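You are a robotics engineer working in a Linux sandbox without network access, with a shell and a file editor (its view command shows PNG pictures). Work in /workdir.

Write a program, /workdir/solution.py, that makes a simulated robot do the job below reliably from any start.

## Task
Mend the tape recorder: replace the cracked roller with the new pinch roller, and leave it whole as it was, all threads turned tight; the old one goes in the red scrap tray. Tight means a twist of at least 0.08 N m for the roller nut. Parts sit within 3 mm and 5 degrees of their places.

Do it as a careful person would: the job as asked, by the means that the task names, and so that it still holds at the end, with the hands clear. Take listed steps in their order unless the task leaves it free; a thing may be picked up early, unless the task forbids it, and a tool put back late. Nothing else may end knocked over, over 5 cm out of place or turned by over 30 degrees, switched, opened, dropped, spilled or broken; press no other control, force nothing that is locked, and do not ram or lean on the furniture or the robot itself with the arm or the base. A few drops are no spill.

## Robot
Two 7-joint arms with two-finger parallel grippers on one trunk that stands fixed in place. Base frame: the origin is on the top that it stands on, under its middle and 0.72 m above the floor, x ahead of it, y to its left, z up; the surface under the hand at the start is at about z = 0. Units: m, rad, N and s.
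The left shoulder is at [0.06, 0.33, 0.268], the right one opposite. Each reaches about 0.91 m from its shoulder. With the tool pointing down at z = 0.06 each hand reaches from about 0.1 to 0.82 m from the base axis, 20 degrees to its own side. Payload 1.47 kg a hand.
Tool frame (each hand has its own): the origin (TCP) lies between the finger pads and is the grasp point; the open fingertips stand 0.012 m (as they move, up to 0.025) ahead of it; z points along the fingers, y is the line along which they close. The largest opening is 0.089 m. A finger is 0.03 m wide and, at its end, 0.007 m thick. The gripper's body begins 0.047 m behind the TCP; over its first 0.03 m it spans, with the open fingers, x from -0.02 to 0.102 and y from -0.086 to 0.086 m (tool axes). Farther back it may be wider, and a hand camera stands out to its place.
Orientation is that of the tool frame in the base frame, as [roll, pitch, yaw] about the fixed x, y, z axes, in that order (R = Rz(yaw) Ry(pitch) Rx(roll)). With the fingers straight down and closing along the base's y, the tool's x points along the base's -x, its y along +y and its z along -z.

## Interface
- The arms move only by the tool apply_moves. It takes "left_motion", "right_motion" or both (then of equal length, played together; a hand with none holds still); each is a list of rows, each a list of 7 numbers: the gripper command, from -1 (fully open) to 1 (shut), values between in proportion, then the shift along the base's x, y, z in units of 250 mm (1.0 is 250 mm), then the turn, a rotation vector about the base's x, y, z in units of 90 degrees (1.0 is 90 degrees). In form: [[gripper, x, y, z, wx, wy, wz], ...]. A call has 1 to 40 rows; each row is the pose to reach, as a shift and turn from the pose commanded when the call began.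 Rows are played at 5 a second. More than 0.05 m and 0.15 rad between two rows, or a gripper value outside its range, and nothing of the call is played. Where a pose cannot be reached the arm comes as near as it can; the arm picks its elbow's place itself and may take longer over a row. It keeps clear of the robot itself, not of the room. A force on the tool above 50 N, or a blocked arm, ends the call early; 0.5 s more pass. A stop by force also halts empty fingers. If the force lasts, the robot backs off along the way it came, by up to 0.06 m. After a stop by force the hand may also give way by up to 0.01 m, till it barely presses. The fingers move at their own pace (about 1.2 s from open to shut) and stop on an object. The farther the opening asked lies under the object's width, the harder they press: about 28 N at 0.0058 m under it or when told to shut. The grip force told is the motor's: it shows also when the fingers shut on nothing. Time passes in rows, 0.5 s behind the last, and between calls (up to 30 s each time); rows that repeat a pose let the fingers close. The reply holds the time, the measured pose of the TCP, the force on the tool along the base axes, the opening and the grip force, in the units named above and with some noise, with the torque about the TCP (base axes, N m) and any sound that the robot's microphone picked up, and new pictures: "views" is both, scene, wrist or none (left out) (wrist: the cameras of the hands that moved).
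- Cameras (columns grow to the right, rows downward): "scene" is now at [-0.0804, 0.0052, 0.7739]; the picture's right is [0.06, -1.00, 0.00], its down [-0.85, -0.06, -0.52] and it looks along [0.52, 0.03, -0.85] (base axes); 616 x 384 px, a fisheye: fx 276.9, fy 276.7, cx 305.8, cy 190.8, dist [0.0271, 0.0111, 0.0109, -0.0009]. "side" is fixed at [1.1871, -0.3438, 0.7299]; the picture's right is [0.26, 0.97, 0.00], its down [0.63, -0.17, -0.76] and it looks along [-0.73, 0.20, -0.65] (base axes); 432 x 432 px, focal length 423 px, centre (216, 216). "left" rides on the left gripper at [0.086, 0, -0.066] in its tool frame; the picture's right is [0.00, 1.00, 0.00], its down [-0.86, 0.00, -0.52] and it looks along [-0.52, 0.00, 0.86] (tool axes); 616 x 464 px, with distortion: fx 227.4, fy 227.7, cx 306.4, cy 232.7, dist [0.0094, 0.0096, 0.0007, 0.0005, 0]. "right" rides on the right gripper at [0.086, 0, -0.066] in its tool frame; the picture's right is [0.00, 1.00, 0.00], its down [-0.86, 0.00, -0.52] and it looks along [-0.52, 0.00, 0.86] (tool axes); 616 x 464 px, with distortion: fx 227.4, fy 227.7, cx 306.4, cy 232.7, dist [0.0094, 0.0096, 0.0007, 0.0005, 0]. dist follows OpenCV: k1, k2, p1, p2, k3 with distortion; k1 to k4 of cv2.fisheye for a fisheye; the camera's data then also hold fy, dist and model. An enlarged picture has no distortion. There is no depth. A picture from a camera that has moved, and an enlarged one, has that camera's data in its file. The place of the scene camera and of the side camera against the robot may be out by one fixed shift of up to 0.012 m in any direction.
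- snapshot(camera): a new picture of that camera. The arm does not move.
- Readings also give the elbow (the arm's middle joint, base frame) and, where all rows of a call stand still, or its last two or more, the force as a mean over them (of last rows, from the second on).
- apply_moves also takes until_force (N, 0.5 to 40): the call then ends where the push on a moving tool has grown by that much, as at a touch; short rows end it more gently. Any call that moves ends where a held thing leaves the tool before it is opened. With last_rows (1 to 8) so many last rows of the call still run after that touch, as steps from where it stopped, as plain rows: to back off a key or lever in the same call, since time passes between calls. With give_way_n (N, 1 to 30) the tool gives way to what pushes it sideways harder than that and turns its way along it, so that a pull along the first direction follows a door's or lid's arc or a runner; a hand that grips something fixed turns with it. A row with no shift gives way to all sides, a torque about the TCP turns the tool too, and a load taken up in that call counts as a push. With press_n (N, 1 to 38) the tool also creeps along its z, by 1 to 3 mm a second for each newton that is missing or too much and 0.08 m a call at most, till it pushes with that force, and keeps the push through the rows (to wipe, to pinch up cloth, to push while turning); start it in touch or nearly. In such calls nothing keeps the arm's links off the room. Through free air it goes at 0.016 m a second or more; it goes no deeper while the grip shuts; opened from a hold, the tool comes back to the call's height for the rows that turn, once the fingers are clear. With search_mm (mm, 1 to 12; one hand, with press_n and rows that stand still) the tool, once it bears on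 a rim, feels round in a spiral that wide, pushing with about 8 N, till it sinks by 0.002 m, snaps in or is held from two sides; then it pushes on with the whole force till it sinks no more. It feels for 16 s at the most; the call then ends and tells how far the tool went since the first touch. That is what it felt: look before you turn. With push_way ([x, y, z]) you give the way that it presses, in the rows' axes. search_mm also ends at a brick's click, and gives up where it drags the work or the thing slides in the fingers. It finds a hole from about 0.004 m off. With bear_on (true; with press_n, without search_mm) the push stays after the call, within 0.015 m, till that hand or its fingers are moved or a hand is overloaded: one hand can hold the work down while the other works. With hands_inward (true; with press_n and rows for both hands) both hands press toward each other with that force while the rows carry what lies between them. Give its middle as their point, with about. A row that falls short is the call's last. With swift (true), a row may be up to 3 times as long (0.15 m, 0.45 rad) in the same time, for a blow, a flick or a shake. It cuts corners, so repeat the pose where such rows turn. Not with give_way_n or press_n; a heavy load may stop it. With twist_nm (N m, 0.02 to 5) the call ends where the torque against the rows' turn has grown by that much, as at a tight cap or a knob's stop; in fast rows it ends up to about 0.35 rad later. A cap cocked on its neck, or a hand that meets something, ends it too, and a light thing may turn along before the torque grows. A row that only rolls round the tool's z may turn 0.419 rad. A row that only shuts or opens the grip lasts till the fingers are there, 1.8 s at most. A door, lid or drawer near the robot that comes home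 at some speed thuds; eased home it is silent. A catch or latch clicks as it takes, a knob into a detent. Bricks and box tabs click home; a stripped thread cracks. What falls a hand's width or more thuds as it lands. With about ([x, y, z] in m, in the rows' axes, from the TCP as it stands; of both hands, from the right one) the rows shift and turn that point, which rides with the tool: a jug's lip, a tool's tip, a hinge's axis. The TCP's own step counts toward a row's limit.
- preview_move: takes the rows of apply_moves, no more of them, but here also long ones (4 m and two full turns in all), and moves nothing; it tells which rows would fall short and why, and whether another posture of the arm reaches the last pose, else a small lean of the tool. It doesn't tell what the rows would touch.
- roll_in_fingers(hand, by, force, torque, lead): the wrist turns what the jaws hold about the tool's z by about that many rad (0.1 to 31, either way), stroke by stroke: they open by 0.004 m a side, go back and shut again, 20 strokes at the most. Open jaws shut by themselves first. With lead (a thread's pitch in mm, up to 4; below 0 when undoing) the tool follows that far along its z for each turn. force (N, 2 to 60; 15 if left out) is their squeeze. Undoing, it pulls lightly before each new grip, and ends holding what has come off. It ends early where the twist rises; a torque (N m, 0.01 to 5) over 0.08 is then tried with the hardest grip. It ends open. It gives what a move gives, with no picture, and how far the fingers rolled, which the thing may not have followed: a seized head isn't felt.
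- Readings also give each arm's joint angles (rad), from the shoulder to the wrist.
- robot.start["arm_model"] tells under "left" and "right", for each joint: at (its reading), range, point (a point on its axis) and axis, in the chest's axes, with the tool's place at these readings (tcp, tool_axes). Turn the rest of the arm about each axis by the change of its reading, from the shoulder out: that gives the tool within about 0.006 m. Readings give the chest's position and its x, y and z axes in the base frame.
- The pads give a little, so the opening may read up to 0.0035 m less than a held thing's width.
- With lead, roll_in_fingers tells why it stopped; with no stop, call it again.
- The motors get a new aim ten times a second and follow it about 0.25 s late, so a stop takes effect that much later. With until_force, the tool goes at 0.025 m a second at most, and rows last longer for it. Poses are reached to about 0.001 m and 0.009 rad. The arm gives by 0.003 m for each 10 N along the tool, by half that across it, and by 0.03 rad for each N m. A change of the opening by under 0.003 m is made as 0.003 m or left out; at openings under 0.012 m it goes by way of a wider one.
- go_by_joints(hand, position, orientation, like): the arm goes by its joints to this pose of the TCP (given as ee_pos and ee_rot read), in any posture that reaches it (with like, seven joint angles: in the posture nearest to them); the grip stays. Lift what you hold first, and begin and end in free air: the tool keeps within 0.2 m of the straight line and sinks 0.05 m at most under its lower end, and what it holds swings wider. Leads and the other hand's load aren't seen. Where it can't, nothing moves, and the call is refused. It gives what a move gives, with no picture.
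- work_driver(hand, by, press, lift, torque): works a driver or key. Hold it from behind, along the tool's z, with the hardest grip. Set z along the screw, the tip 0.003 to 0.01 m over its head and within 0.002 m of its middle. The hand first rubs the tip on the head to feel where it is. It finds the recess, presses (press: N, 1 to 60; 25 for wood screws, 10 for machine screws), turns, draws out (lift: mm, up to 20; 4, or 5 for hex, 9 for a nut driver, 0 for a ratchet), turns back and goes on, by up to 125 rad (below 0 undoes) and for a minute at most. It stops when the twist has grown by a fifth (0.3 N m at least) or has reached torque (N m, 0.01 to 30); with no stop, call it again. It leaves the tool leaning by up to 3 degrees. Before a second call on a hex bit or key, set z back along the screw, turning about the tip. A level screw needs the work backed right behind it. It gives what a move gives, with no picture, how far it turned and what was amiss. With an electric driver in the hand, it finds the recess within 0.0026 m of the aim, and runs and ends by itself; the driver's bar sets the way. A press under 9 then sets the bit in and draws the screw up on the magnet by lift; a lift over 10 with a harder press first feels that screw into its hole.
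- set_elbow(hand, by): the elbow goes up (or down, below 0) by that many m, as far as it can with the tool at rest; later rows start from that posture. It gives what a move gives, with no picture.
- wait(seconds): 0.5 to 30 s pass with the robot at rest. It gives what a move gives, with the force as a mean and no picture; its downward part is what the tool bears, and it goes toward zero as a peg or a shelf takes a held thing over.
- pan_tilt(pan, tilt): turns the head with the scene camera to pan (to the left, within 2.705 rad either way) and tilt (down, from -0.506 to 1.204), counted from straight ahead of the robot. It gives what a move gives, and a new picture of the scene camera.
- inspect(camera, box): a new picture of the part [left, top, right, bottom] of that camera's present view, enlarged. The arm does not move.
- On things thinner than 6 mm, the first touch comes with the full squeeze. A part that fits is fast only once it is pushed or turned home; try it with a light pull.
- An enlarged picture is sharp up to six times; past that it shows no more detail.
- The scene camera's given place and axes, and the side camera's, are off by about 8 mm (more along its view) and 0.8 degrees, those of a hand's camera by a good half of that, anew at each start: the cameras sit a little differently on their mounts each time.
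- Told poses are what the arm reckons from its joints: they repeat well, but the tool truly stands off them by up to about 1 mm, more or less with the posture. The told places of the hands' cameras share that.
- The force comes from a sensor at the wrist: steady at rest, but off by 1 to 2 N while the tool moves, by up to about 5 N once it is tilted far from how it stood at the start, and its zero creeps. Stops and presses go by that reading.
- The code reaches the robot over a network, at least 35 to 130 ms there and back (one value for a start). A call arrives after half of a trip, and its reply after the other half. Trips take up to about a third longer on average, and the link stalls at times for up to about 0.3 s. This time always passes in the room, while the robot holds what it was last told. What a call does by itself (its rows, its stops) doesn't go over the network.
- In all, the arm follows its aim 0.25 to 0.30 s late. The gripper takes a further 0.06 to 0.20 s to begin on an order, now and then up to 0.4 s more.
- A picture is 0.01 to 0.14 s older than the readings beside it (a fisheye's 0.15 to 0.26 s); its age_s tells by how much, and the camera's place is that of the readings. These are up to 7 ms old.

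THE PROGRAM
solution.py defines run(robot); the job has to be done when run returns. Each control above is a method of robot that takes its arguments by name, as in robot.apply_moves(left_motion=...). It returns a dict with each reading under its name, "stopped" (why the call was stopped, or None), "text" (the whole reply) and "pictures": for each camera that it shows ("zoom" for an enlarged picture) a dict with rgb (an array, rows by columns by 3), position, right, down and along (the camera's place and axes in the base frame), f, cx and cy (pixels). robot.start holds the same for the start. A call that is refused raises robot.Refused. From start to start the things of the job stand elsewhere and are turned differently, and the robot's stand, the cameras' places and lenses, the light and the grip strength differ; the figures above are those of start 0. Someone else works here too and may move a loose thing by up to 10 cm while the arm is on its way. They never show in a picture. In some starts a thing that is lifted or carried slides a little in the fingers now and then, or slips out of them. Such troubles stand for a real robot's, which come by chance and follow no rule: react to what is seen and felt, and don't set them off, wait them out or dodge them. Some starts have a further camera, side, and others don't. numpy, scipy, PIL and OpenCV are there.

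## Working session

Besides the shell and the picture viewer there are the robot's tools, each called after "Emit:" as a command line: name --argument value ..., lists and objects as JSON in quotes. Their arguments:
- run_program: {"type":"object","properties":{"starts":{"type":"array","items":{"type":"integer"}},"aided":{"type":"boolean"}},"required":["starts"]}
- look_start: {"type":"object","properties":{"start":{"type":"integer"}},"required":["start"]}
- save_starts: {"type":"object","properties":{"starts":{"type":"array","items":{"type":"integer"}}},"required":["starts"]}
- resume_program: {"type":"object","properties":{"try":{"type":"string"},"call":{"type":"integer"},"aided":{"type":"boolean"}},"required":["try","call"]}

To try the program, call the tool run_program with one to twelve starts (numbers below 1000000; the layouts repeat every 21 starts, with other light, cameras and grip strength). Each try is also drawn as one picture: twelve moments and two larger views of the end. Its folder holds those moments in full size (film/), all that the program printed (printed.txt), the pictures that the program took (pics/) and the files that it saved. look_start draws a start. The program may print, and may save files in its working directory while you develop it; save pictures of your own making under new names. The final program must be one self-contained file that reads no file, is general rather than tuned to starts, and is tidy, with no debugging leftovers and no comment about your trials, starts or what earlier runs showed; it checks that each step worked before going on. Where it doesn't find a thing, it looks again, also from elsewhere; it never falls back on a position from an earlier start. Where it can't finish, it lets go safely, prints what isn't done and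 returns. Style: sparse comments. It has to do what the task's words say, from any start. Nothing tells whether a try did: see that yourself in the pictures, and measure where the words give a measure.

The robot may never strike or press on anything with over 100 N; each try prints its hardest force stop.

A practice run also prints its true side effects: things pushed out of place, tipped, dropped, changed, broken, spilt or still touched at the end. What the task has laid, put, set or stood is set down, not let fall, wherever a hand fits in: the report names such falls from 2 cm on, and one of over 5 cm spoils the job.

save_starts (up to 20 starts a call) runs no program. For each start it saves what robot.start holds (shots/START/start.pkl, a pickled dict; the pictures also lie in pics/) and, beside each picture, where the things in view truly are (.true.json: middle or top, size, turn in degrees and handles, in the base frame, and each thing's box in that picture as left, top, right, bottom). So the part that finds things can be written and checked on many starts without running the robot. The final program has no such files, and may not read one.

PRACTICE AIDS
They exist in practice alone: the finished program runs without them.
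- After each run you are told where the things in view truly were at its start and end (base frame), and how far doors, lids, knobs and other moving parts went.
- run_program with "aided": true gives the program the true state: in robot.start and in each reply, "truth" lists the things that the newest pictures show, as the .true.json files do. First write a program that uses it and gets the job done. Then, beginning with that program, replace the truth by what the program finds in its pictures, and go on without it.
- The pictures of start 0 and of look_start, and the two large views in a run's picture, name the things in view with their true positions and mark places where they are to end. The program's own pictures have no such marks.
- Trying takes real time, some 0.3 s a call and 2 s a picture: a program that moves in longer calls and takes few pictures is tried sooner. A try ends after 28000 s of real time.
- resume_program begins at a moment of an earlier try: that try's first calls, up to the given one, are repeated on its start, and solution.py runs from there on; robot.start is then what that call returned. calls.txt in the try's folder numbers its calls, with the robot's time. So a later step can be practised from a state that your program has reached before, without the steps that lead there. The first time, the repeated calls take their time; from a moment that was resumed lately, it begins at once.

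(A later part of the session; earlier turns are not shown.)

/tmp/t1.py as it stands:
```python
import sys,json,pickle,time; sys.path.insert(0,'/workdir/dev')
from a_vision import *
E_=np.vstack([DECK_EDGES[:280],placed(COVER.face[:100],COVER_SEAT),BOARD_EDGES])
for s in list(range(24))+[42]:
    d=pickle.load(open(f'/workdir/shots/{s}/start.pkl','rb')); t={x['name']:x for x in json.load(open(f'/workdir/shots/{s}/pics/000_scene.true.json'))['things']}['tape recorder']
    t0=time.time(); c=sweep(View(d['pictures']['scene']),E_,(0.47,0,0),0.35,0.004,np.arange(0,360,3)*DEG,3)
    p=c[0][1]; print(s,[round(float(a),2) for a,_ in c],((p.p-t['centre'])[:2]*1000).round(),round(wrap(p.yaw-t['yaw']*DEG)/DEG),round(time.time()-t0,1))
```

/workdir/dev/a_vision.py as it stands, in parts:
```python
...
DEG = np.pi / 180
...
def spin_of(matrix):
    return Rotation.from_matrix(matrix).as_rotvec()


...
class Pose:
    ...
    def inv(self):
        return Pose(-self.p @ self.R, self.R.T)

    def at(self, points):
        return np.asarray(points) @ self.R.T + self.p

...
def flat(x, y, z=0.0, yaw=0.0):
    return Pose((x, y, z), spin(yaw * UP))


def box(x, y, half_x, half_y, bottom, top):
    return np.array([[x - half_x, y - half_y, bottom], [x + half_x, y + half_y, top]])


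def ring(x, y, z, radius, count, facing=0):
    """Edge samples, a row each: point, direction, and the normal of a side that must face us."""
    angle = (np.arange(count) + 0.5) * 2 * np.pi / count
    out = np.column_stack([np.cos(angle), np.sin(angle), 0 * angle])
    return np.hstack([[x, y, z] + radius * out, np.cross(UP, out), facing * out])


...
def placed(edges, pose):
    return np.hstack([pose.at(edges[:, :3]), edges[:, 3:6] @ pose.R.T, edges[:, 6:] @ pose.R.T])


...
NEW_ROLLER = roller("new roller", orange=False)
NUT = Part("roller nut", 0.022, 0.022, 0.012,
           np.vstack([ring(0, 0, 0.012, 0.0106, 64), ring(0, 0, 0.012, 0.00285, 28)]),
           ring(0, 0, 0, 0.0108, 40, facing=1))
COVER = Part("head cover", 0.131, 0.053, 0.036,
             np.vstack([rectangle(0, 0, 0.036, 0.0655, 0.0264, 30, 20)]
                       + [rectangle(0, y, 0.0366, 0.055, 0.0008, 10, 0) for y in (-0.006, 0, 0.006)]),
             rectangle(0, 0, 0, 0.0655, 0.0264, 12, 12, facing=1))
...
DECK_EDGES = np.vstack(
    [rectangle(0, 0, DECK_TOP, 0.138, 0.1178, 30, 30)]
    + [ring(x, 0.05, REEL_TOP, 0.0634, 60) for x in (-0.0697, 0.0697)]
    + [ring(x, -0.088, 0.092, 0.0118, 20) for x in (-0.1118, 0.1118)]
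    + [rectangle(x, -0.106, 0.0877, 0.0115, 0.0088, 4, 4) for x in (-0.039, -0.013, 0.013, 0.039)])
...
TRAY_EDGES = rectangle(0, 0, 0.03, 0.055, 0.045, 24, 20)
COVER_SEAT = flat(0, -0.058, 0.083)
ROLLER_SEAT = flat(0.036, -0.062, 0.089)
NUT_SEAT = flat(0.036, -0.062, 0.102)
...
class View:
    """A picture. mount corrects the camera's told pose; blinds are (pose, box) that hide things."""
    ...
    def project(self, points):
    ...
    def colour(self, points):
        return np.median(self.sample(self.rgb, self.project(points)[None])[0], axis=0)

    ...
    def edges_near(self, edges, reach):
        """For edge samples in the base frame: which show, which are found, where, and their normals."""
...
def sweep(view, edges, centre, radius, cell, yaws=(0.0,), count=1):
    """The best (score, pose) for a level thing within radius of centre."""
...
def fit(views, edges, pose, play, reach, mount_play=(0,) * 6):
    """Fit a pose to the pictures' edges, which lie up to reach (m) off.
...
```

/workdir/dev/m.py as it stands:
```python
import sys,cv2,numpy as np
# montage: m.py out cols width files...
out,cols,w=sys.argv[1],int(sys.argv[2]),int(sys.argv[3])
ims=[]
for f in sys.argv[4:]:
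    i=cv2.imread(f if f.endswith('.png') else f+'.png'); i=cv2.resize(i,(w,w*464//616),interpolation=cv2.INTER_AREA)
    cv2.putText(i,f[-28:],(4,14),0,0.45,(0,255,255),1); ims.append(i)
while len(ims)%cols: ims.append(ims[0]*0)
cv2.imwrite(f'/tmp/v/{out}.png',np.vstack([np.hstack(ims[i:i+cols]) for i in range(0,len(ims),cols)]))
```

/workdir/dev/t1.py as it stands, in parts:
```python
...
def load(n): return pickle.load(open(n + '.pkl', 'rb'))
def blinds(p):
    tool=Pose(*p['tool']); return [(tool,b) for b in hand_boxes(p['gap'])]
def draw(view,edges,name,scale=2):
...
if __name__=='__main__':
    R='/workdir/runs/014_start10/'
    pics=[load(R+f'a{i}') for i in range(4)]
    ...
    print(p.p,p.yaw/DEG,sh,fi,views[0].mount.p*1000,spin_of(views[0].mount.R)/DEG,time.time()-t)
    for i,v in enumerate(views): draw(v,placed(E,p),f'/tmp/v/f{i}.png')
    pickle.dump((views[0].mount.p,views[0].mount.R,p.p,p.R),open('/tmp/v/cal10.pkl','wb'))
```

View /tmp/v/a.png

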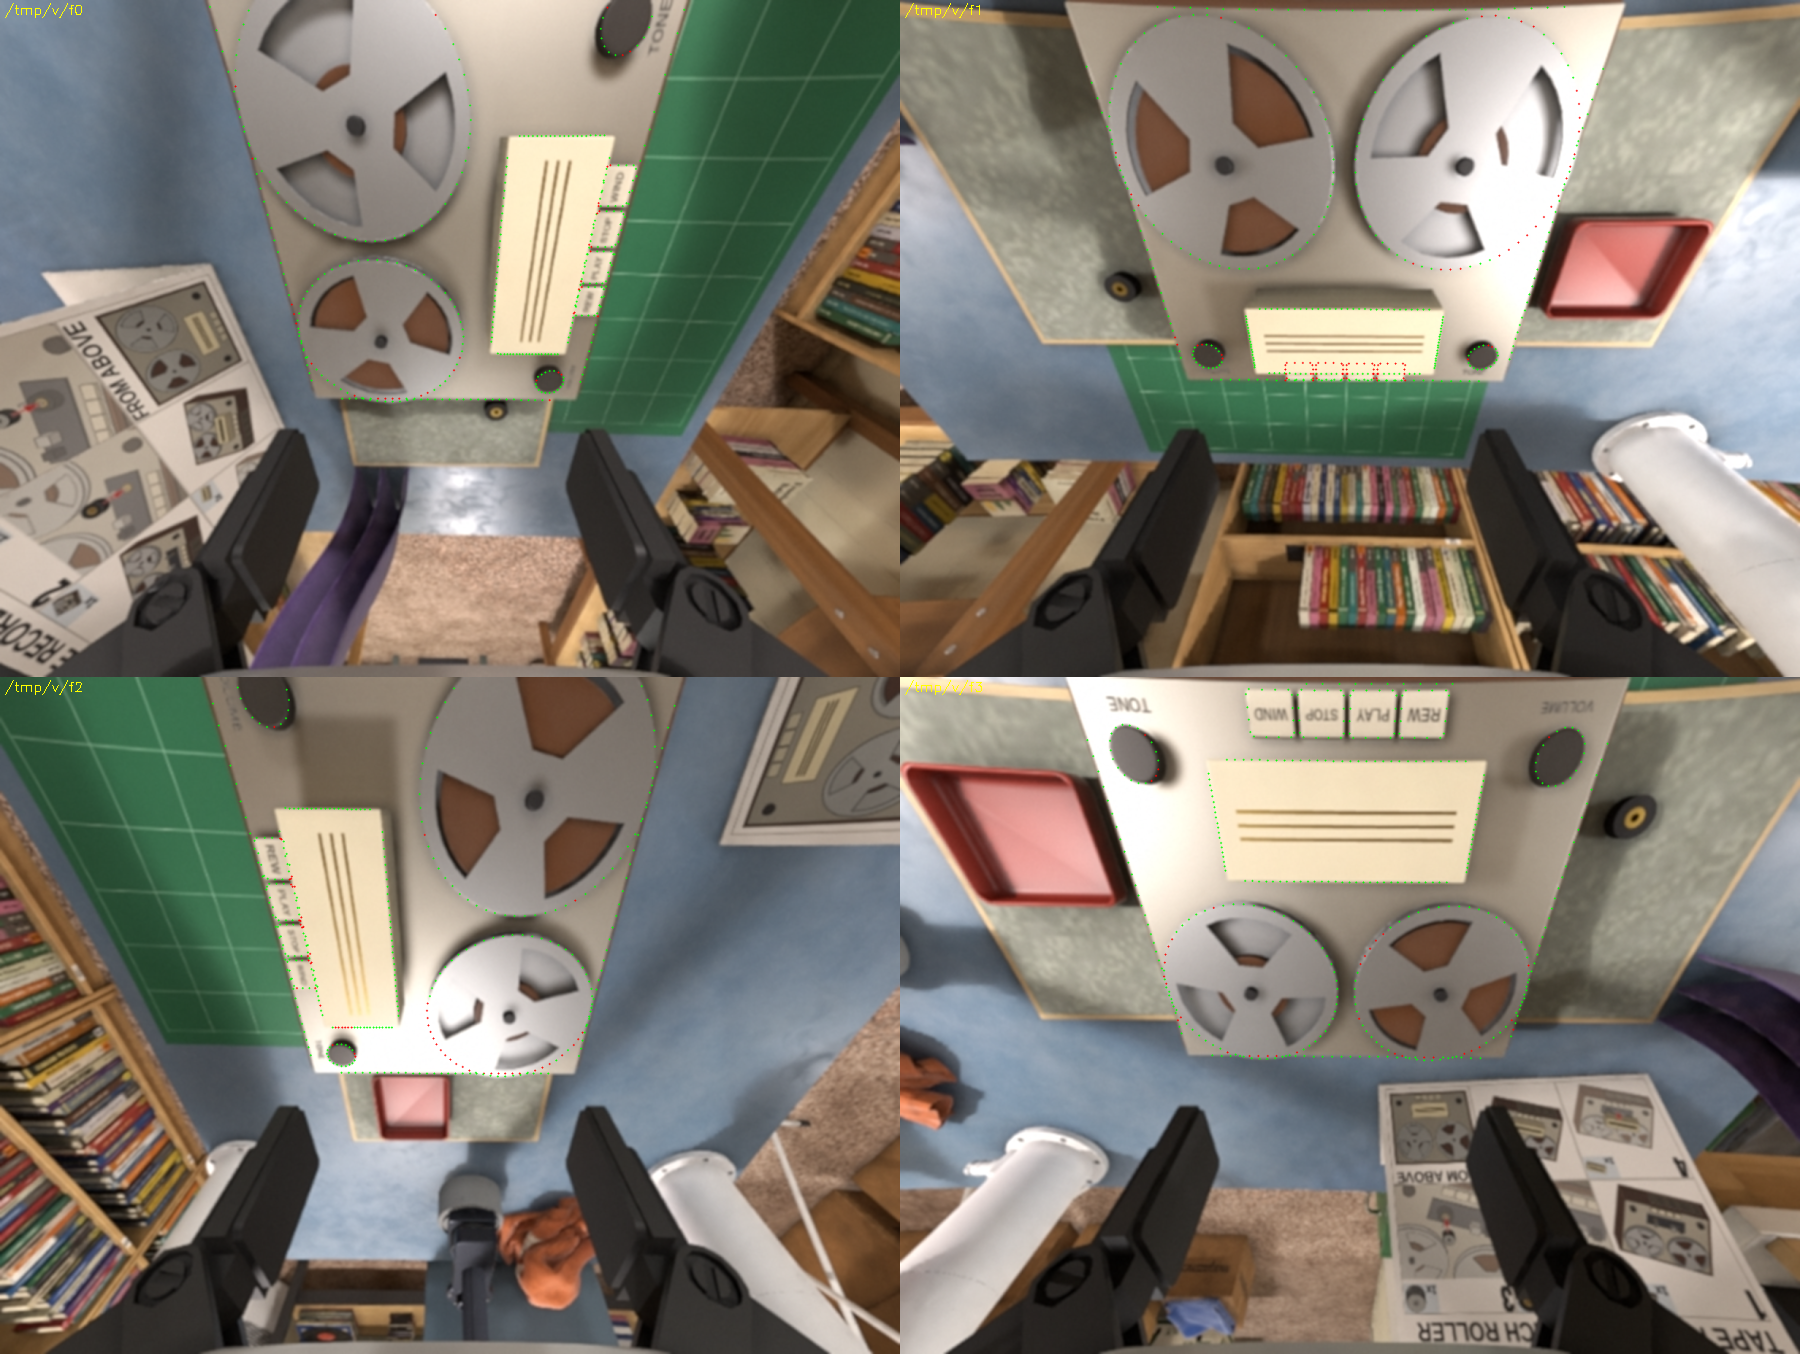

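```bash
cd /workdir; ls runs/010_start1 runs/009_start1 runs/005_start1 | grep pkl | tr '\n' ' '; R=runs/014_start10; S=runs/010_start1; T=runs/009_start1; python3 dev/m.py a 4 460 $R/c0z $R/c1z $R/d2z $R/heldz $S/p0 $S/p1 $S/p2 $S/p3 $S/p4 $S/p5 $S/p6 $S/p7 $T/h0 $T/nb0 $T/t0 $(ls $T/izz*.png | head -1); cat $S/solution.py | tail -40
```

```text
c0.pkl c1.pkl c2.pkl c3.pkl c4.pkl i0.pkl i1.pkl i2.pkl iz0.pkl iz1.pkl iz2.pkl izz0.pkl izz1.pkl izz2.pkl h0.pkl h1.pkl izz0.pkl izz1.pkl izz2.pkl nb0.pkl s0.pkl s1.pkl s2.pkl s3.pkl t0.pkl n1.pkl n2.pkl n3.pkl p0.pkl p1.pkl p2.pkl p3.pkl p4.pkl p5.pkl p6.pkl p7.pkl     def __init__(s, x, y, yaw): s.o = np.array([x, y, 0.]); s.yaw = yaw; s.R = Rot.from_euler('z', yaw).as_matrix()
    def __call__(s, x, y, z): return s.o + s.R @ [x, y, z]
def tr(b, names=('roller nut', 'pinch roller', 'head cover')):
    print('   ', [(t['name'], t['centre'], t['yaw'], t['tilt']) for t in b.truth if t['name'] in names])
def run(robot):
    b = Bot(robot, 'left')
    F = Frame(0.466, 0.133, D(174))
    S = np.array([0.4366, 0.1978, 0])
    P = np.array([0.6863, 0.172, 0]); N = np.array([0.679, 0.1008, 0])
    b.go(S + [0, 0, 0.19], tag=None)
    b.go(P + [0, 0, 0.19], F.yaw, gap=0.045, tag=None)
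    b.snap('p0')
    b.go(P + [0, 0, 0.07], tag=None)
    b.snap('p1'); b.zoom_at('p2', P + [0, 0, 0.015])
    b.go(P + [0, 0, 0.0357], until_force=3, tag=None)
    b.fingers(0)
    b.by(dz=0.03, tag=None)
    b.zoom_at('p3', b.cp - [0, 0, 0.018]); tr(b)
    b.go(P + [0, 0, 0.19], tag=None)
    b.go(S + [0, 0, 0.19], F.yaw + D(90), tag=None)
    b.go(S + [0, 0, 0.146])
    b.zoom_at('p4', b.cp - [0, 0, 0.028], 130); tr(b)
    b.go(S + [0, 0, 0.112], until_force=3, step=0.001)
    b.fingers(0.040)
    b.go(S + [0, 0, 0.19], tag=None)
    b.zoom_at('p5', S + [0, 0, 0.1]); tr(b)
    b.go(N + [0, 0, 0.19], F.yaw, tag=None)
    b.go(N + [0, 0, 0.06], tag=None)
    b.go(N + [0, 0, 0.036], until_force=3, tag=None)
    b.fingers(0)
    b.go(N + [0, 0, 0.19], tag=None)
    b.go(S + [0, 0, 0.19], F.yaw, tag=None)
    b.go(S + [0, 0, 0.146])
    b.zoom_at('p6', b.cp - [0, 0, 0.028], 130); tr(b)
    b.go(S + [0, 0, 0.128], until_force=3, step=0.001)
    b.zoom_at('p7', b.cp - [0, 0, 0.028], 130); tr(b)
    for i in range(4):
        r = b.call('roll_in_fingers', hand='left', by=20.0, lead=0.8, force=20, torque=0.12, tag='roll')
        b.zoom_at(f'n{i+1}', S + [0, 0, 0.11], 104); tr(b)
        if r['stopped']: break
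```

View /tmp/v/a.png

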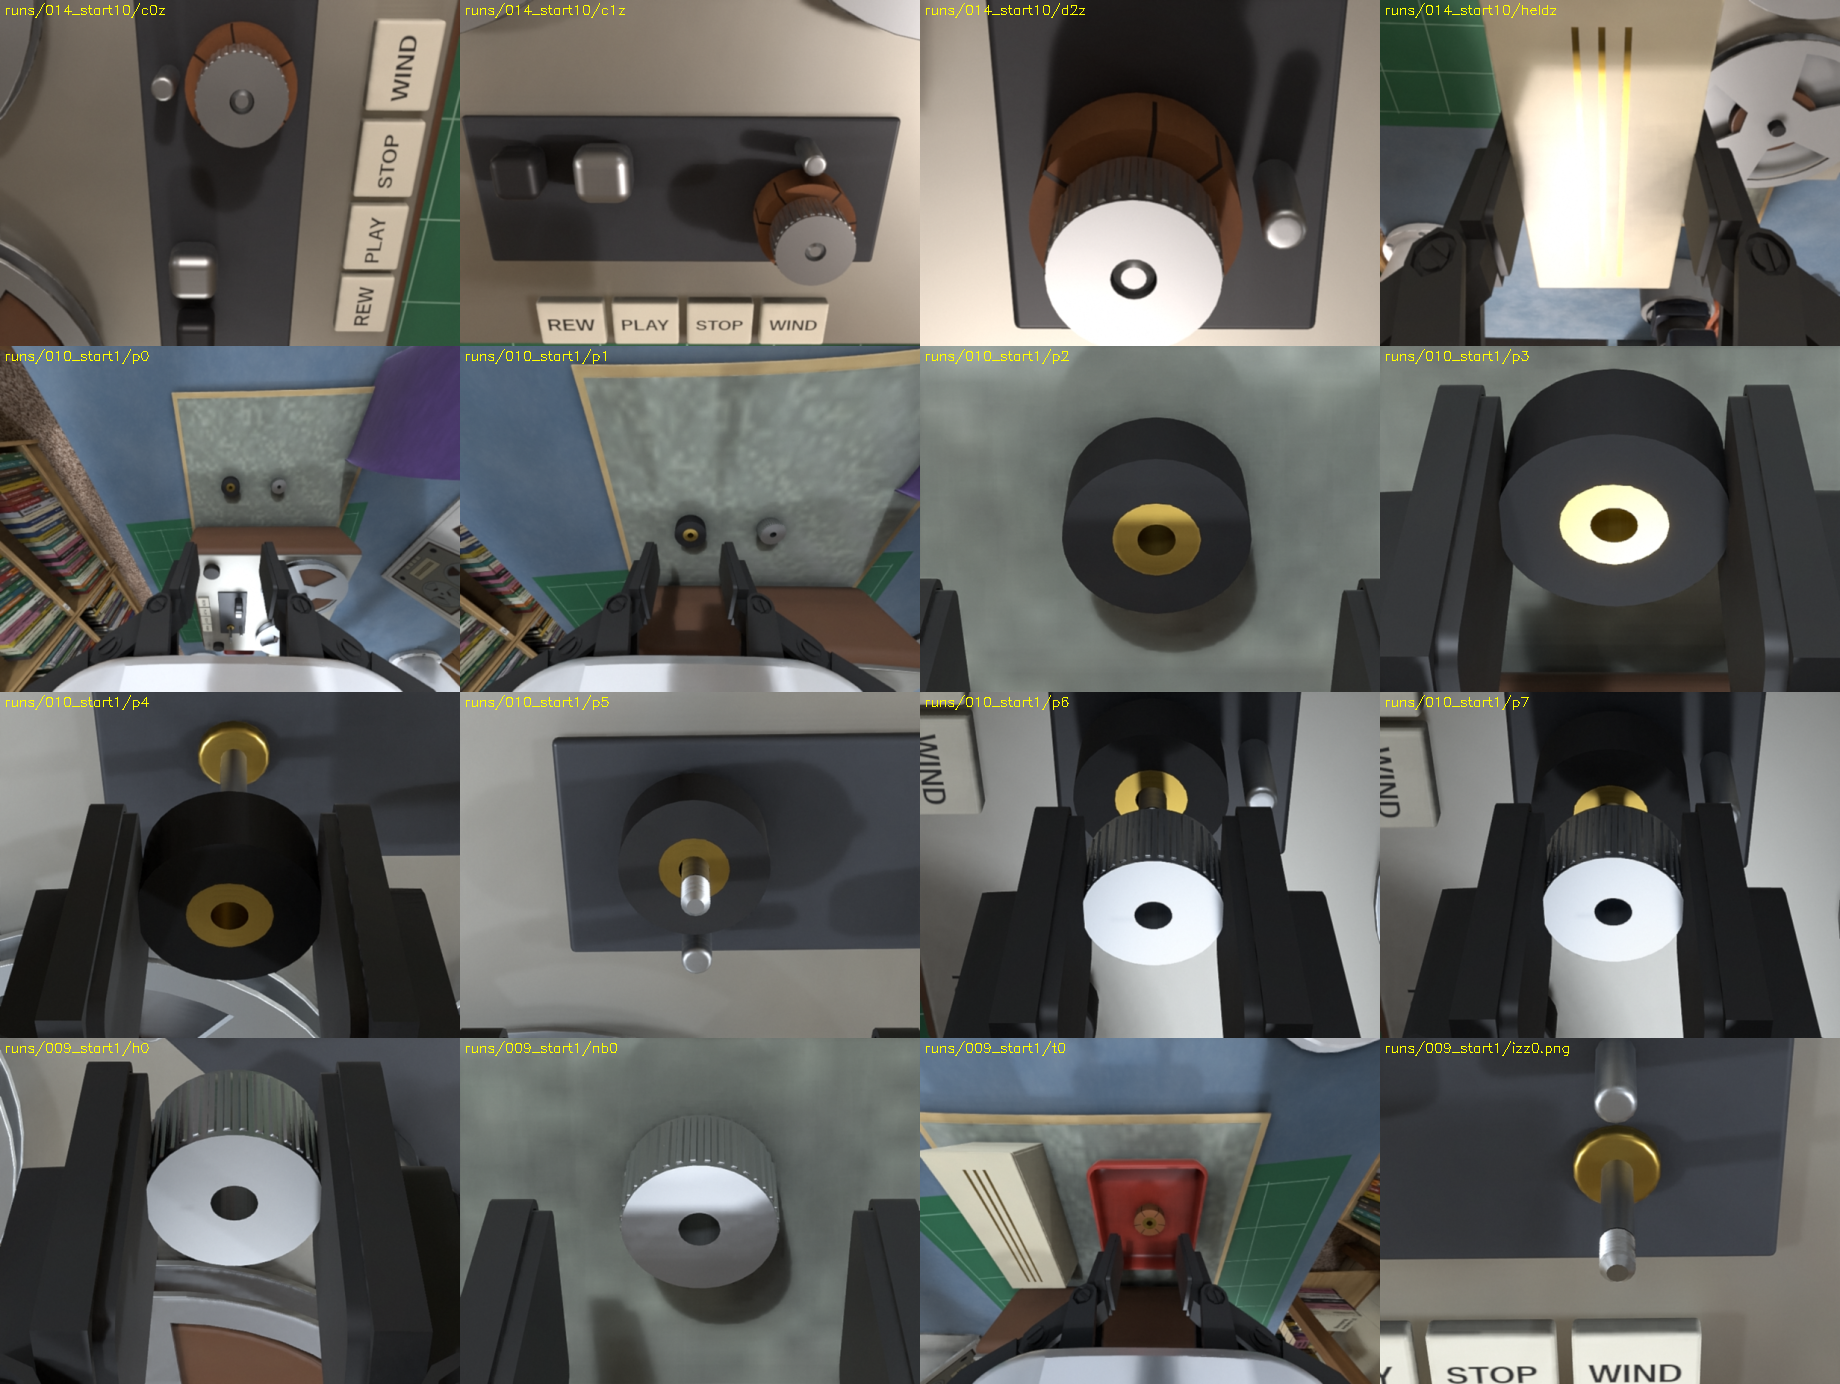

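```bash
cd /workdir; cat > dev/t2.py <<'E'
__name__='x'
exec(open('/workdir/dev/t1.py').read())
np.set_printoptions(precision=2,suppress=True)
R='/workdir/runs/005_start1/'
pics=[load(R+f'c{i}') for i in range(5)]
views=[View(p,Pose(),blinds(p)) for p in pics]
E=np.vstack([DECK_EDGES,placed(COVER.face[:100],COVER_SEAT)])
guess=flat(0.466,0.133,0,174*DEG)
A,b,yaws=[],[],[]
for v in views:
    (s,p),=sweep(v,E,guess.p,0.06,0.002,guess.yaw+np.arange(-8,8.1,1)*DEG)
    p2,sh,fi=fit([v],E,p,(.02,.02,.02,.01,.01,.05),0.008)
    print(s,p2.p*1000,p2.yaw/DEG,sh,fi, v.lens['tool'][0])
    A.append(np.hstack([np.eye(3)[:,:2],-v.told.R])); b.append(p2.p); yaws.append(p2.yaw)
x=np.linalg.lstsq(np.vstack(A),np.hstack(b),rcond=None)[0]
for v in views: v.mount=Pose(x[2:])
F,sh,fi=fit(views,E,flat(x[0],x[1],0,np.angle(np.exp(1j*np.array(yaws)).sum())),(.01,.01,0,0,0,.05),0.004,(.01,.01,.01,.02,.02,.02))
M=views[0].mount
print(F.p*1000,F.yaw/DEG,sh,fi,M.p*1000,spin_of(M.R)/DEG)
pickle.dump((M.p,M.R,F.p,F.R),open('/tmp/v/cal1.pkl','wb'))
def radii(v,pose,z,rs):
    out=[]
    for r in rs:
        e=placed(ring(0,0,z,r,80),pose)
        sh,fo,uv,n=v.edges_near(e,6)
        d=((uv-v.project(e[:,:3]))*n).sum(1)
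        e2=placed(ring(0,0,z,r+1e-4,80),pose)
        k=((v.project(e2[:,:3])-v.project(e[:,:3]))*n).sum(1)/1e-4
        out.append((round((r+np.median((d/k)[fo]))*1000,2),int(fo.sum())))
    return out
for i,(n,part,c,rs) in enumerate([('010_start1/p2',NEW_ROLLER,(0.6863,0.172,0.008),(0.014,.0065,.0028)),('009_start1/nb0',NUT,(0.679,0.1008,0.008),(.0106,.00285)),('010_start1/n3',NUT,(F@NUT_SEAT).p,(.0106,.00285)),
      ('010_start1/p3',NEW_ROLLER,None,(0.014,.0065,.0028)),('010_start1/p4',NEW_ROLLER,None,(0.014,.0065,.0028)),('010_start1/p6',NUT,None,(.0106,.00285)),('009_start1/h0',NUT,None,(.0106,.00285)),('010_start1/p5',NEW_ROLLER,(F@ROLLER_SEAT).p,(0.014,.0065,.0028))]):
    p=load('/workdir/runs/'+n); v=View(p,M,blinds(p))
    held=c is None
    if held: c=p['tool'][0]-[0,0,0.0277]
    (s,q),=sweep(v,part.face,c,0.008,0.0003)
    q2,sh,fi=fit([v],part.edges,q,(.003,.003,.003 if held else 0,.1*held,.1*held,0),0.001)
    print(n,round(s,2),(q.p-c)*1000,(q2.p-c)*1000,q2.tilt/DEG,round(sh,2),round(fi,2),radii(v,q2,0.012,rs))
    draw(v,placed(part.edges,q2),f'/tmp/v/f{i}.png')
E
python3 dev/t2.py; python3 dev/m.py a 3 620 /tmp/v/f{0,1,2,3,4,5,6,7}
```

```text
0.5293602 [464.12 131.47  -4.34] 174.86023279944078 0.8761261261261262 0.87146529562982 [0.47 0.19 0.2 ]
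0.27359205 [463.9  131.85  -4.47] 174.8910749506092 0.509009009009009 0.7787610619469026 [0.47 0.19 0.12]
0.24386024 [472.51 128.29   0.23] 174.77291497160778 0.4391891891891892 0.48205128205128206 [0.47 0.19 0.12]
0.20434187 [464.39 132.4   -3.53] 174.42924451301272 0.8220720720720721 0.37534246575342467 [0.47 0.19 0.19]
0.0 [404.  71.   0.] 165.99999999999997 0.0 0.0 [0.22 0.09 0.05]
[437.49 105.59   0.  ] 174.26599445885088 0.3518018018018018 0.5851472471190781 [31.24 25.13  9.11] [ 0.57 -0.43 -0.14]
010_start1/p2 0.04 [ 5.1 -7.2  0. ] [ 4.48 -7.24  0.  ] 0.0 0.21 0.18 [(np.float64(13.94), 3), (np.float64(6.52), 20), (np.float64(3.16), 3)]
009_start1/nb0 0.03 [-7.8 -5.1  0. ] [-7.68 -4.97  0.  ] 0.0 0.24 0.16 [(np.float64(nan), 0), (np.float64(2.96), 19)]
010_start1/n3 0.0 [-8.1 -8.1  0. ] [-8.1 -8.1  0. ] 0.0 0.0 0.0 [(np.float64(nan), 0), (np.float64(nan), 0)]
010_start1/p3 0.0 [6.3 4.5 0. ] [6.3 4.5 0. ] 0.0 0.01 0.0 [(np.float64(13.6), 1), (np.float64(nan), 0), (np.float64(nan), 0)]
010_start1/p4 0.01 [5.4 6.9 0. ] [ 5.45  6.9  -0.02] 0.04260820553880761 0.14 0.04 [(np.float64(nan), 0), (np.float64(6.62), 4), (np.float64(nan), 0)]
010_start1/p6 0.08 [-3.  -2.4  0. ] [-3.16 -3.01  1.74] 5.062701021855198 0.07 0.67 [(np.float64(10.57), 5), (np.float64(2.8), 9)]
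009_start1/h0 0.0 [-8.1 -8.1  0. ] [-8.1 -8.1  0. ] 0.0 0.0 0.0 [(np.float64(nan), 0), (np.float64(nan), 0)]
010_start1/p5 0.0 [ 8.1 -0.3  0. ] [ 8.13 -0.4   0.  ] 0.0 0.23 0.02 [(np.float64(13.7), 3), (np.float64(nan), 0), (np.float64(nan), 0)]
numpy/_core/fromnumeric.py:3860: RuntimeWarning: Mean of empty slice.
  return _methods._mean(a, axis=axis, dtype=dtype,
numpy/_core/_methods.py:144: RuntimeWarning: invalid value encountered in scalar divide
  ret = ret.dtype.type(ret / rcount)
```

View /tmp/v/a.png

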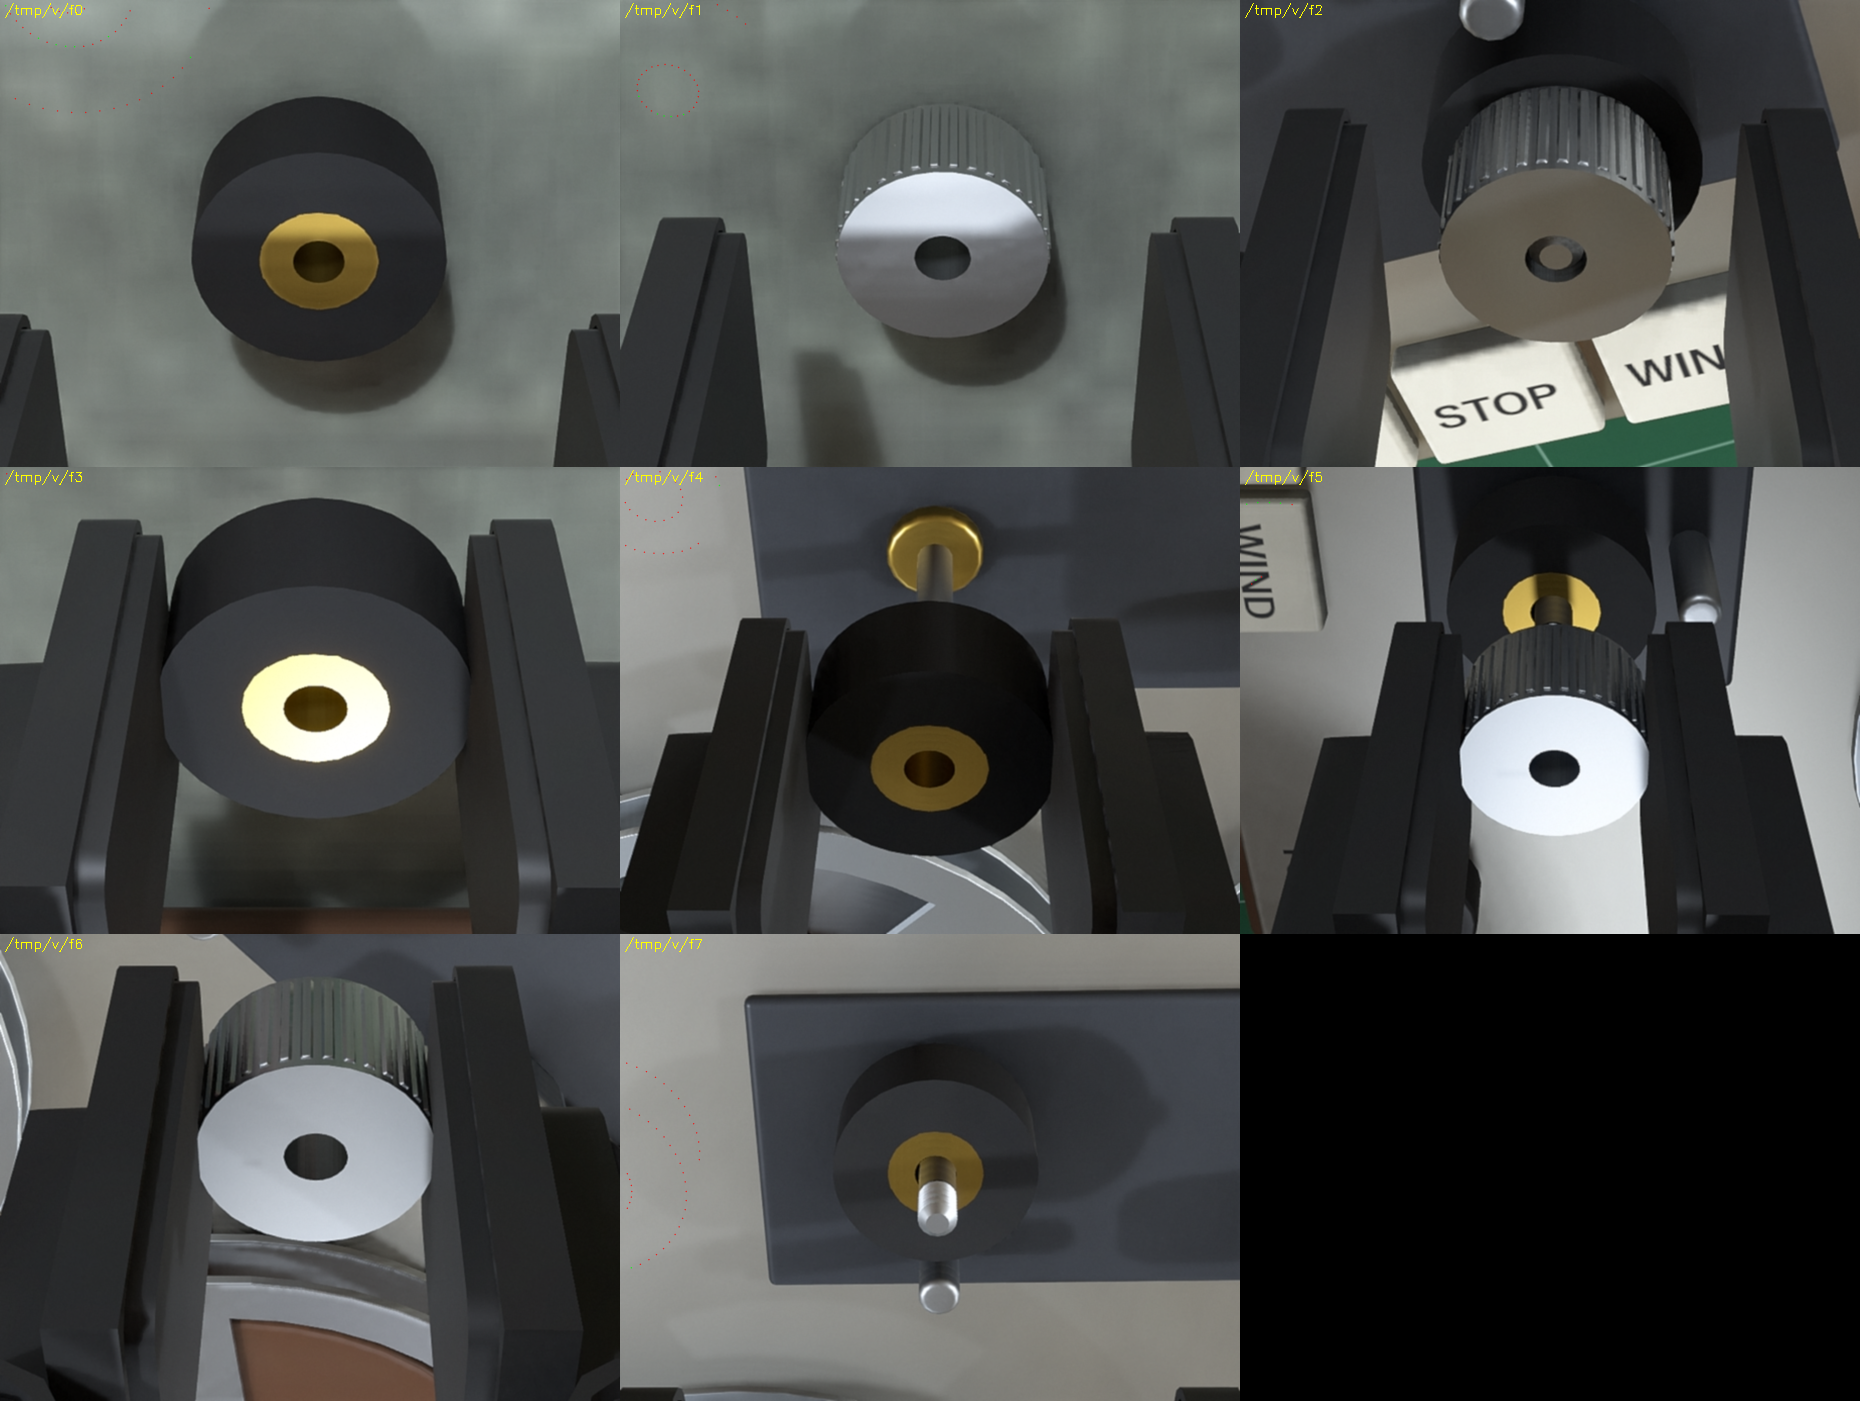

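```bash
cd /workdir; python3 - <<'E'
s=open('dev/t2.py').read()
s=s.replace("pics=[load(R+f'c{i}') for i in range(5)]","pics=[load(R+f'i{i}') for i in range(3)]+[load('/workdir/runs/009_start1/'+f's{i}') for i in range(4)]")
s=s.replace("E=np.vstack([DECK_EDGES,placed(COVER.face[:100],COVER_SEAT)])","E=np.vstack([DECK_EDGES,PLATE_EDGES])")
s=s.replace("A.append(np.hstack([np.eye(3)[:,:2],-v.told.R])); b.append(p2.p); yaws.append(p2.yaw)","""
    if fi>0.6 and sh>0.3: A.append(np.hstack([np.eye(3)[:,:2],-v.told.R])); b.append(p2.p); yaws.append(p2.yaw); keep.append(v)""".strip('\n').strip())
s=s.replace("A,b,yaws=[],[],[]","A,b,yaws,keep=[],[],[],[]").replace("for v in views: v.mount=Pose(x[2:])","views=keep\nfor v in views: v.mount=Pose(x[2:])")
s=s.replace("round((r+np.median((d/k)[fo]))*1000,2)","float(round((r+np.median((d/k)[fo]))*1000,2))")
open('dev/t2.py','w').write(s)
E
python3 dev/t2.py; python3 dev/m.py a 3 620 /tmp/v/f{0,1,2,3,4,5,6,7}
```

```text
0.48138455 [466.   136.09  -5.41] 174.85423760251422 0.758130081300813 0.9061662198391421 [0.44 0.2  0.16]
0.48351726 [464.36 132.19  -4.58] 174.8016021805085 0.7479674796747967 0.8614130434782609 [0.44 0.2  0.16]
0.50246966 [467.85 129.92  -4.35] 174.81397234020037 0.8516260162601627 0.8066825775656324 [0.44 0.2  0.16]
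0.11153775 [468.66 131.1   -2.05] 174.81403225446238 0.13821138211382114 0.9558823529411765 [0.44 0.2  0.15]
0.080306955 [468.68 132.61  -1.13] 174.8445531580319 0.1016260162601626 0.78 [0.44 0.2  0.12]
0.038860217 [481.58 105.31  14.17] 173.92925411080935 0.08739837398373984 0.18604651162790697 [0.44 0.2  0.15]
0.4568307 [468.   130.04  -4.52] 174.78772415536997 0.7520325203252033 0.754054054054054 [0.44 0.2  0.15]
[467.04 132.93   0.  ] 174.80366508930263 0.7479674796747967 0.8519021739130435 [ 0.57  0.93 -5.42] [ 0.2  -0.39 -0.22]
010_start1/p2 0.85 [-0.6 -0.9  0. ] [-0.5  -0.85  0.  ] 0.0 0.8 0.99 [(14.05, 80), (6.52, 80), (2.82, 80)]
009_start1/nb0 0.86 [ 0.3 -0.6  0. ] [ 0.16 -0.8   0.  ] 0.0 0.83 0.92 [(10.66, 77), (2.84, 80)]
010_start1/n3 0.74 [0. 0. 0.] [-0.02  0.09  0.  ] 0.0 0.83 0.8 [(10.63, 68), (2.83, 79)]
010_start1/p3 0.83 [ 0.  -0.3  0. ] [ 0.28 -0.38  0.14] 0.0772697324776874 0.79 0.95 [(14.0, 74), (6.49, 80), (2.8, 80)]
010_start1/p4 0.74 [ 0.  -0.3  0. ] [ 0.15 -0.2   0.04] 0.30736346115288427 0.8 0.88 [(13.99, 69), (6.5, 80), (2.81, 80)]
010_start1/p6 0.93 [ 0.9 -0.3  0. ] [ 0.38 -0.58 -0.4 ] 0.6165581426244028 0.78 0.94 [(10.61, 70), (2.79, 80)]
009_start1/h0 0.95 [ 0.6 -0.6  0. ] [ 0.84 -0.7   0.14] 1.6835556111895325 0.82 0.94 [(10.61, 78), (2.81, 80)]
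010_start1/p5 0.47 [-0.3 -0.6  0. ] [-0.13 -0.54  0.  ] 0.0 0.8 0.76 [(14.05, 70), (6.5, 69), (2.81, 55)]
```

View /tmp/v/a.png

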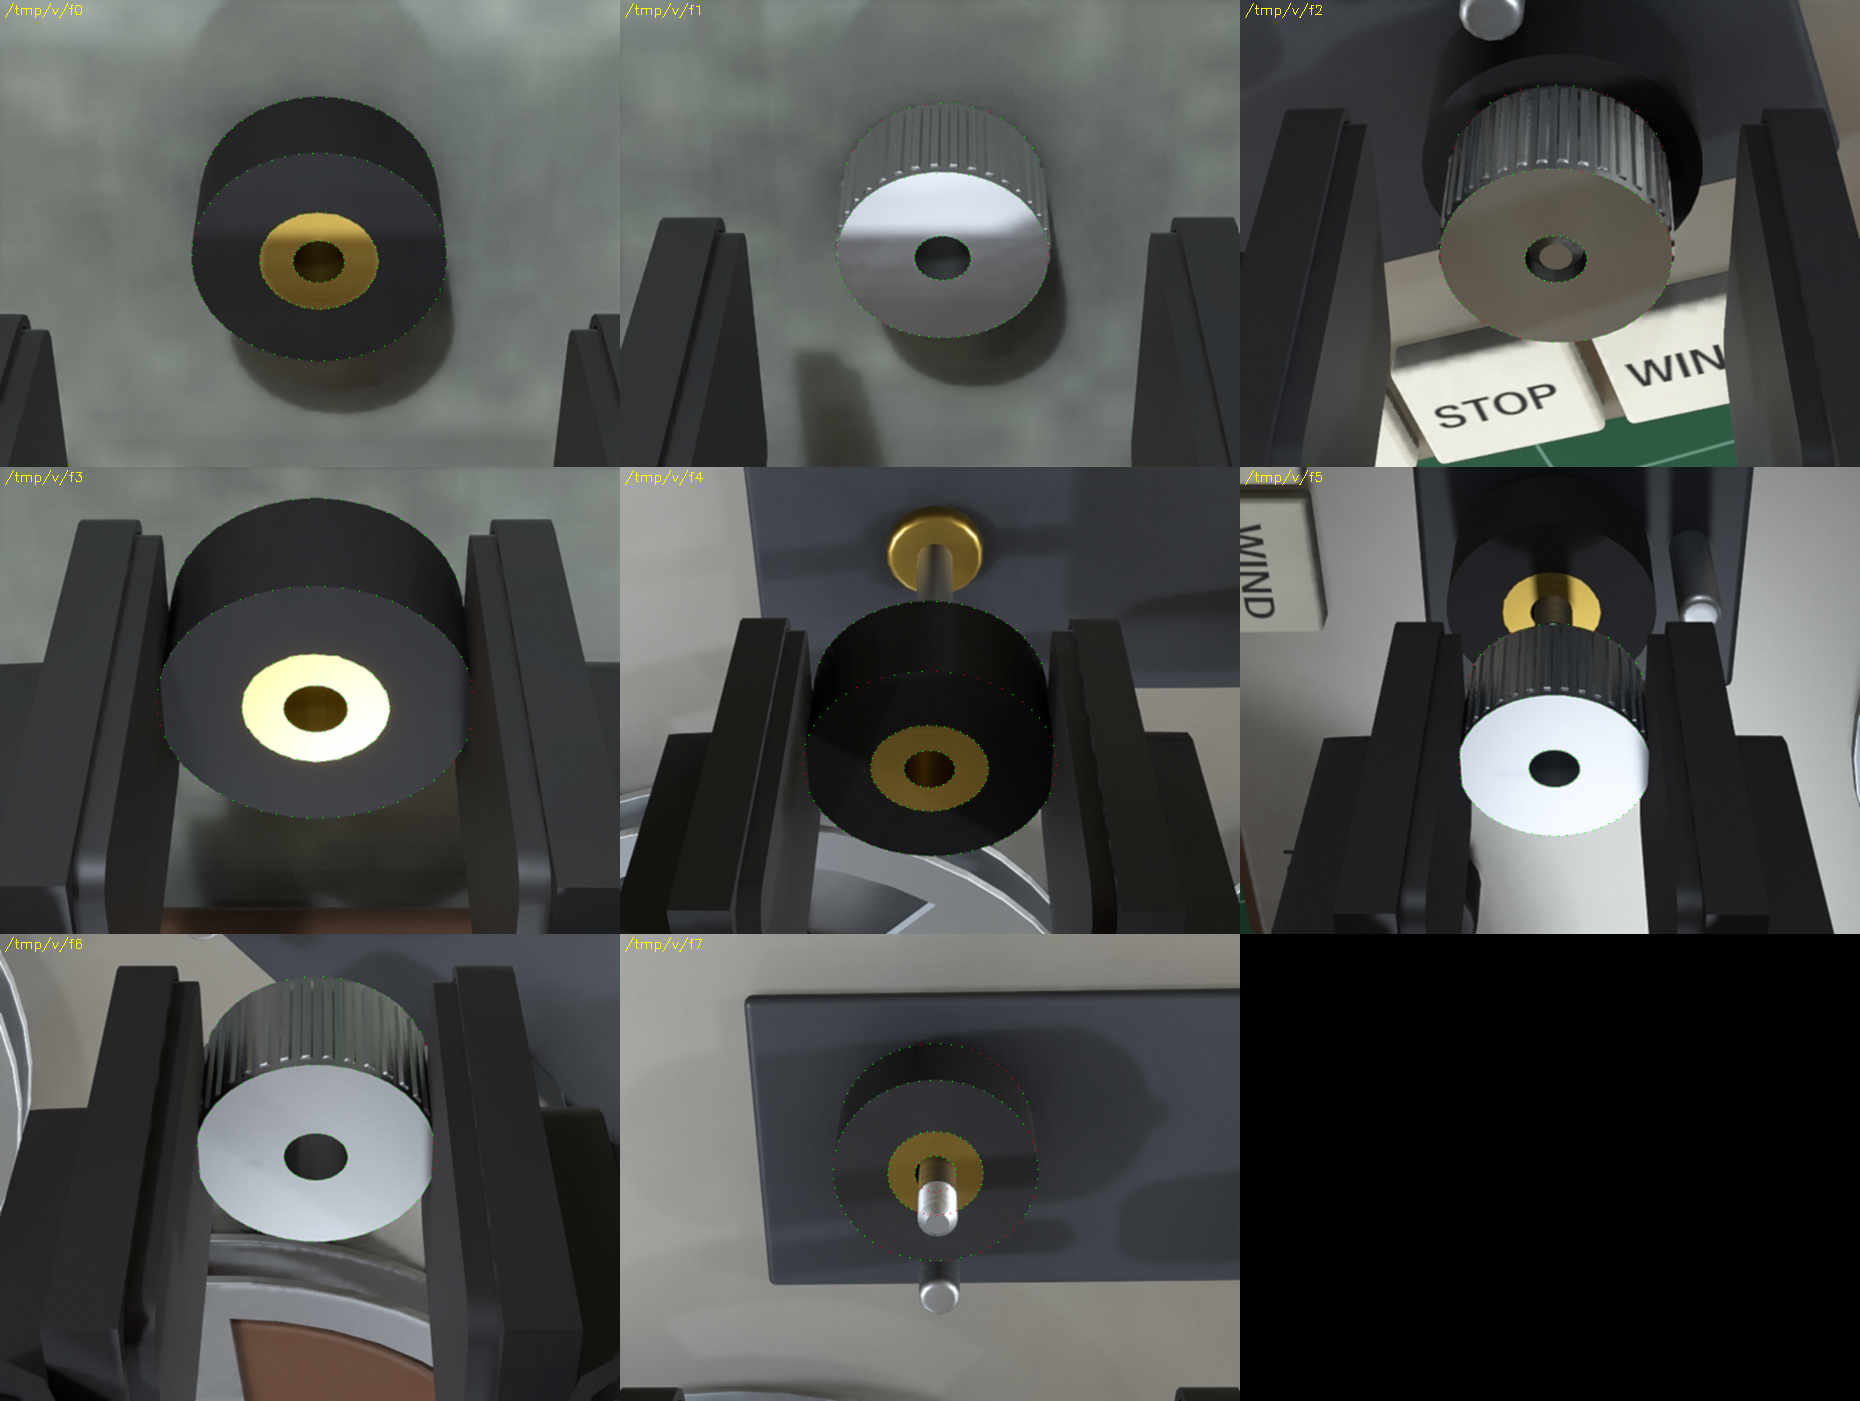

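```bash
cd /workdir; cat > dev/t3.py <<'E'
__name__='x'
exec(open('/workdir/dev/t1.py').read())
np.set_printoptions(precision=2,suppress=True)
a=pickle.load(open('/tmp/v/cal10.pkl','rb')); M10,F10=Pose(a[0],a[1]),Pose(a[2],a[3])
a=pickle.load(open('/tmp/v/cal1.pkl','rb')); M1,F1=Pose(a[0],a[1]),Pose(a[2],a[3])
i=0
for n,M,F in [('014_start10/tray',M10,F10),('014_start10/a1',M10,F10),('014_start10/a3',M10,F10),('009_start1/t0',M1,F1)]:
    p=load('/workdir/runs/'+n); v=View(p,M,blinds(p)+[(F,box(0,0,.145,.125,0,.083))])
    c=F.at((0.245,-0.04,0))
    r=sweep(v,TRAY_EDGES,c,0.11,0.0015,F.yaw+np.arange(-90,90,3)*DEG,3)
    q2,sh,fi=fit([v],TRAY_EDGES,r[0][1],(.003,.003,0,0,0,.05),0.002)
    print(n,[round(float(s),2) for s,_ in r],(F.inv()@q2).p*1000,(F.inv()@q2).yaw/DEG,sh,fi,v.colour(q2.at(ring(0,0,.012,.03,20)[:,:3])))
    draw(v,placed(TRAY_EDGES,q2),f'/tmp/v/f{i}.png',3); i+=1
p=load('/workdir/runs/014_start10/tray'); v=View(p,M10,blinds(p))
r=sweep(v,COVER.face,F10.at((0.245,0.07,0.008)),0.11,0.001,F10.yaw+np.arange(-90,90,2)*DEG,3)
q2,sh,fi=fit([v],COVER.edges,r[0][1],(.003,.003,0.002,0,0,.05),0.002)
print([round(float(s),2) for s,_ in r],(F10.inv()@q2).p*1000,(F10.inv()@q2).yaw/DEG,sh,fi)
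draw(v,placed(COVER.edges,q2),f'/tmp/v/f{i}.png',3); i+=1
p=load('/workdir/runs/014_start10/held'); v=View(p,M10,blinds(p)); T=Pose(*p['tool'])
g=flat(*(T.p-[0,0,0.039]),T.yaw)
q2,sh,fi=fit([v],COVER.edges,g,(.003,.003,0.003,.1,.1,.05),0.003)
print((g.inv()@q2).p*1000,spin_of((g.inv()@q2).R)/DEG,sh,fi)
draw(v,placed(COVER.edges,q2),f'/tmp/v/f{i}.png',3); i+=1
E
python3 dev/t3.py; python3 - <<'E'
import cv2,numpy as np
ims=[cv2.imread(f'/tmp/v/f{i}.png') for i in range(6)]
crop=[(650,250),(1250,300),(0,100),(620,300),(650,250),(620,400)]
out=[im[y:y+(600),x:x+600] for im,(x,y) in zip(ims,crop)]
out[5]=cv2.resize(ims[5][400:1300,480:1380],(600,600)); out[0]=cv2.resize(ims[0][350:950,950:1550],(600,600)); out[4]=ims[4][300:900,650:1250]
out=[cv2.resize(o,(600,600)) for o in out]
cv2.imwrite('/tmp/v/a.png',np.vstack([np.hstack(out[:3]),np.hstack(out[3:])]))
E
```

```text
014_start10/tray [0.94, 0.68, 0.61] [246.8  -38.64   0.  ] -0.6316800329068539 1.0 0.9090909090909091 [181.33  63.29  49.13]
014_start10/a1 [0.96, 0.6, 0.53] [245.3 -37.3   0. ] -0.5874604963091156 1.0 0.9545454545454546 [230.87 136.04 128.42]
014_start10/a3 [0.94, 0.63, 0.6] [244.82 -40.21   0.  ] 0.17613951601944558 0.9886363636363636 0.4942528735632184 [237.17 164.02 157.69]
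009_start1/t0 [0.63, 0.56, 0.56] [248.43 -40.98   0.  ] 0.09644210688140656 0.8295454545454546 0.7671232876712328 [112.04  42.92  36.42]
[0.94, 0.71, 0.63] [245.61  72.56   8.25] 0.2992451602935542 0.8269230769230769 1.0
[0.2  0.47 0.01] [ 0.62 -0.48 -0.23] 0.7259615384615384 0.7814569536423841
```

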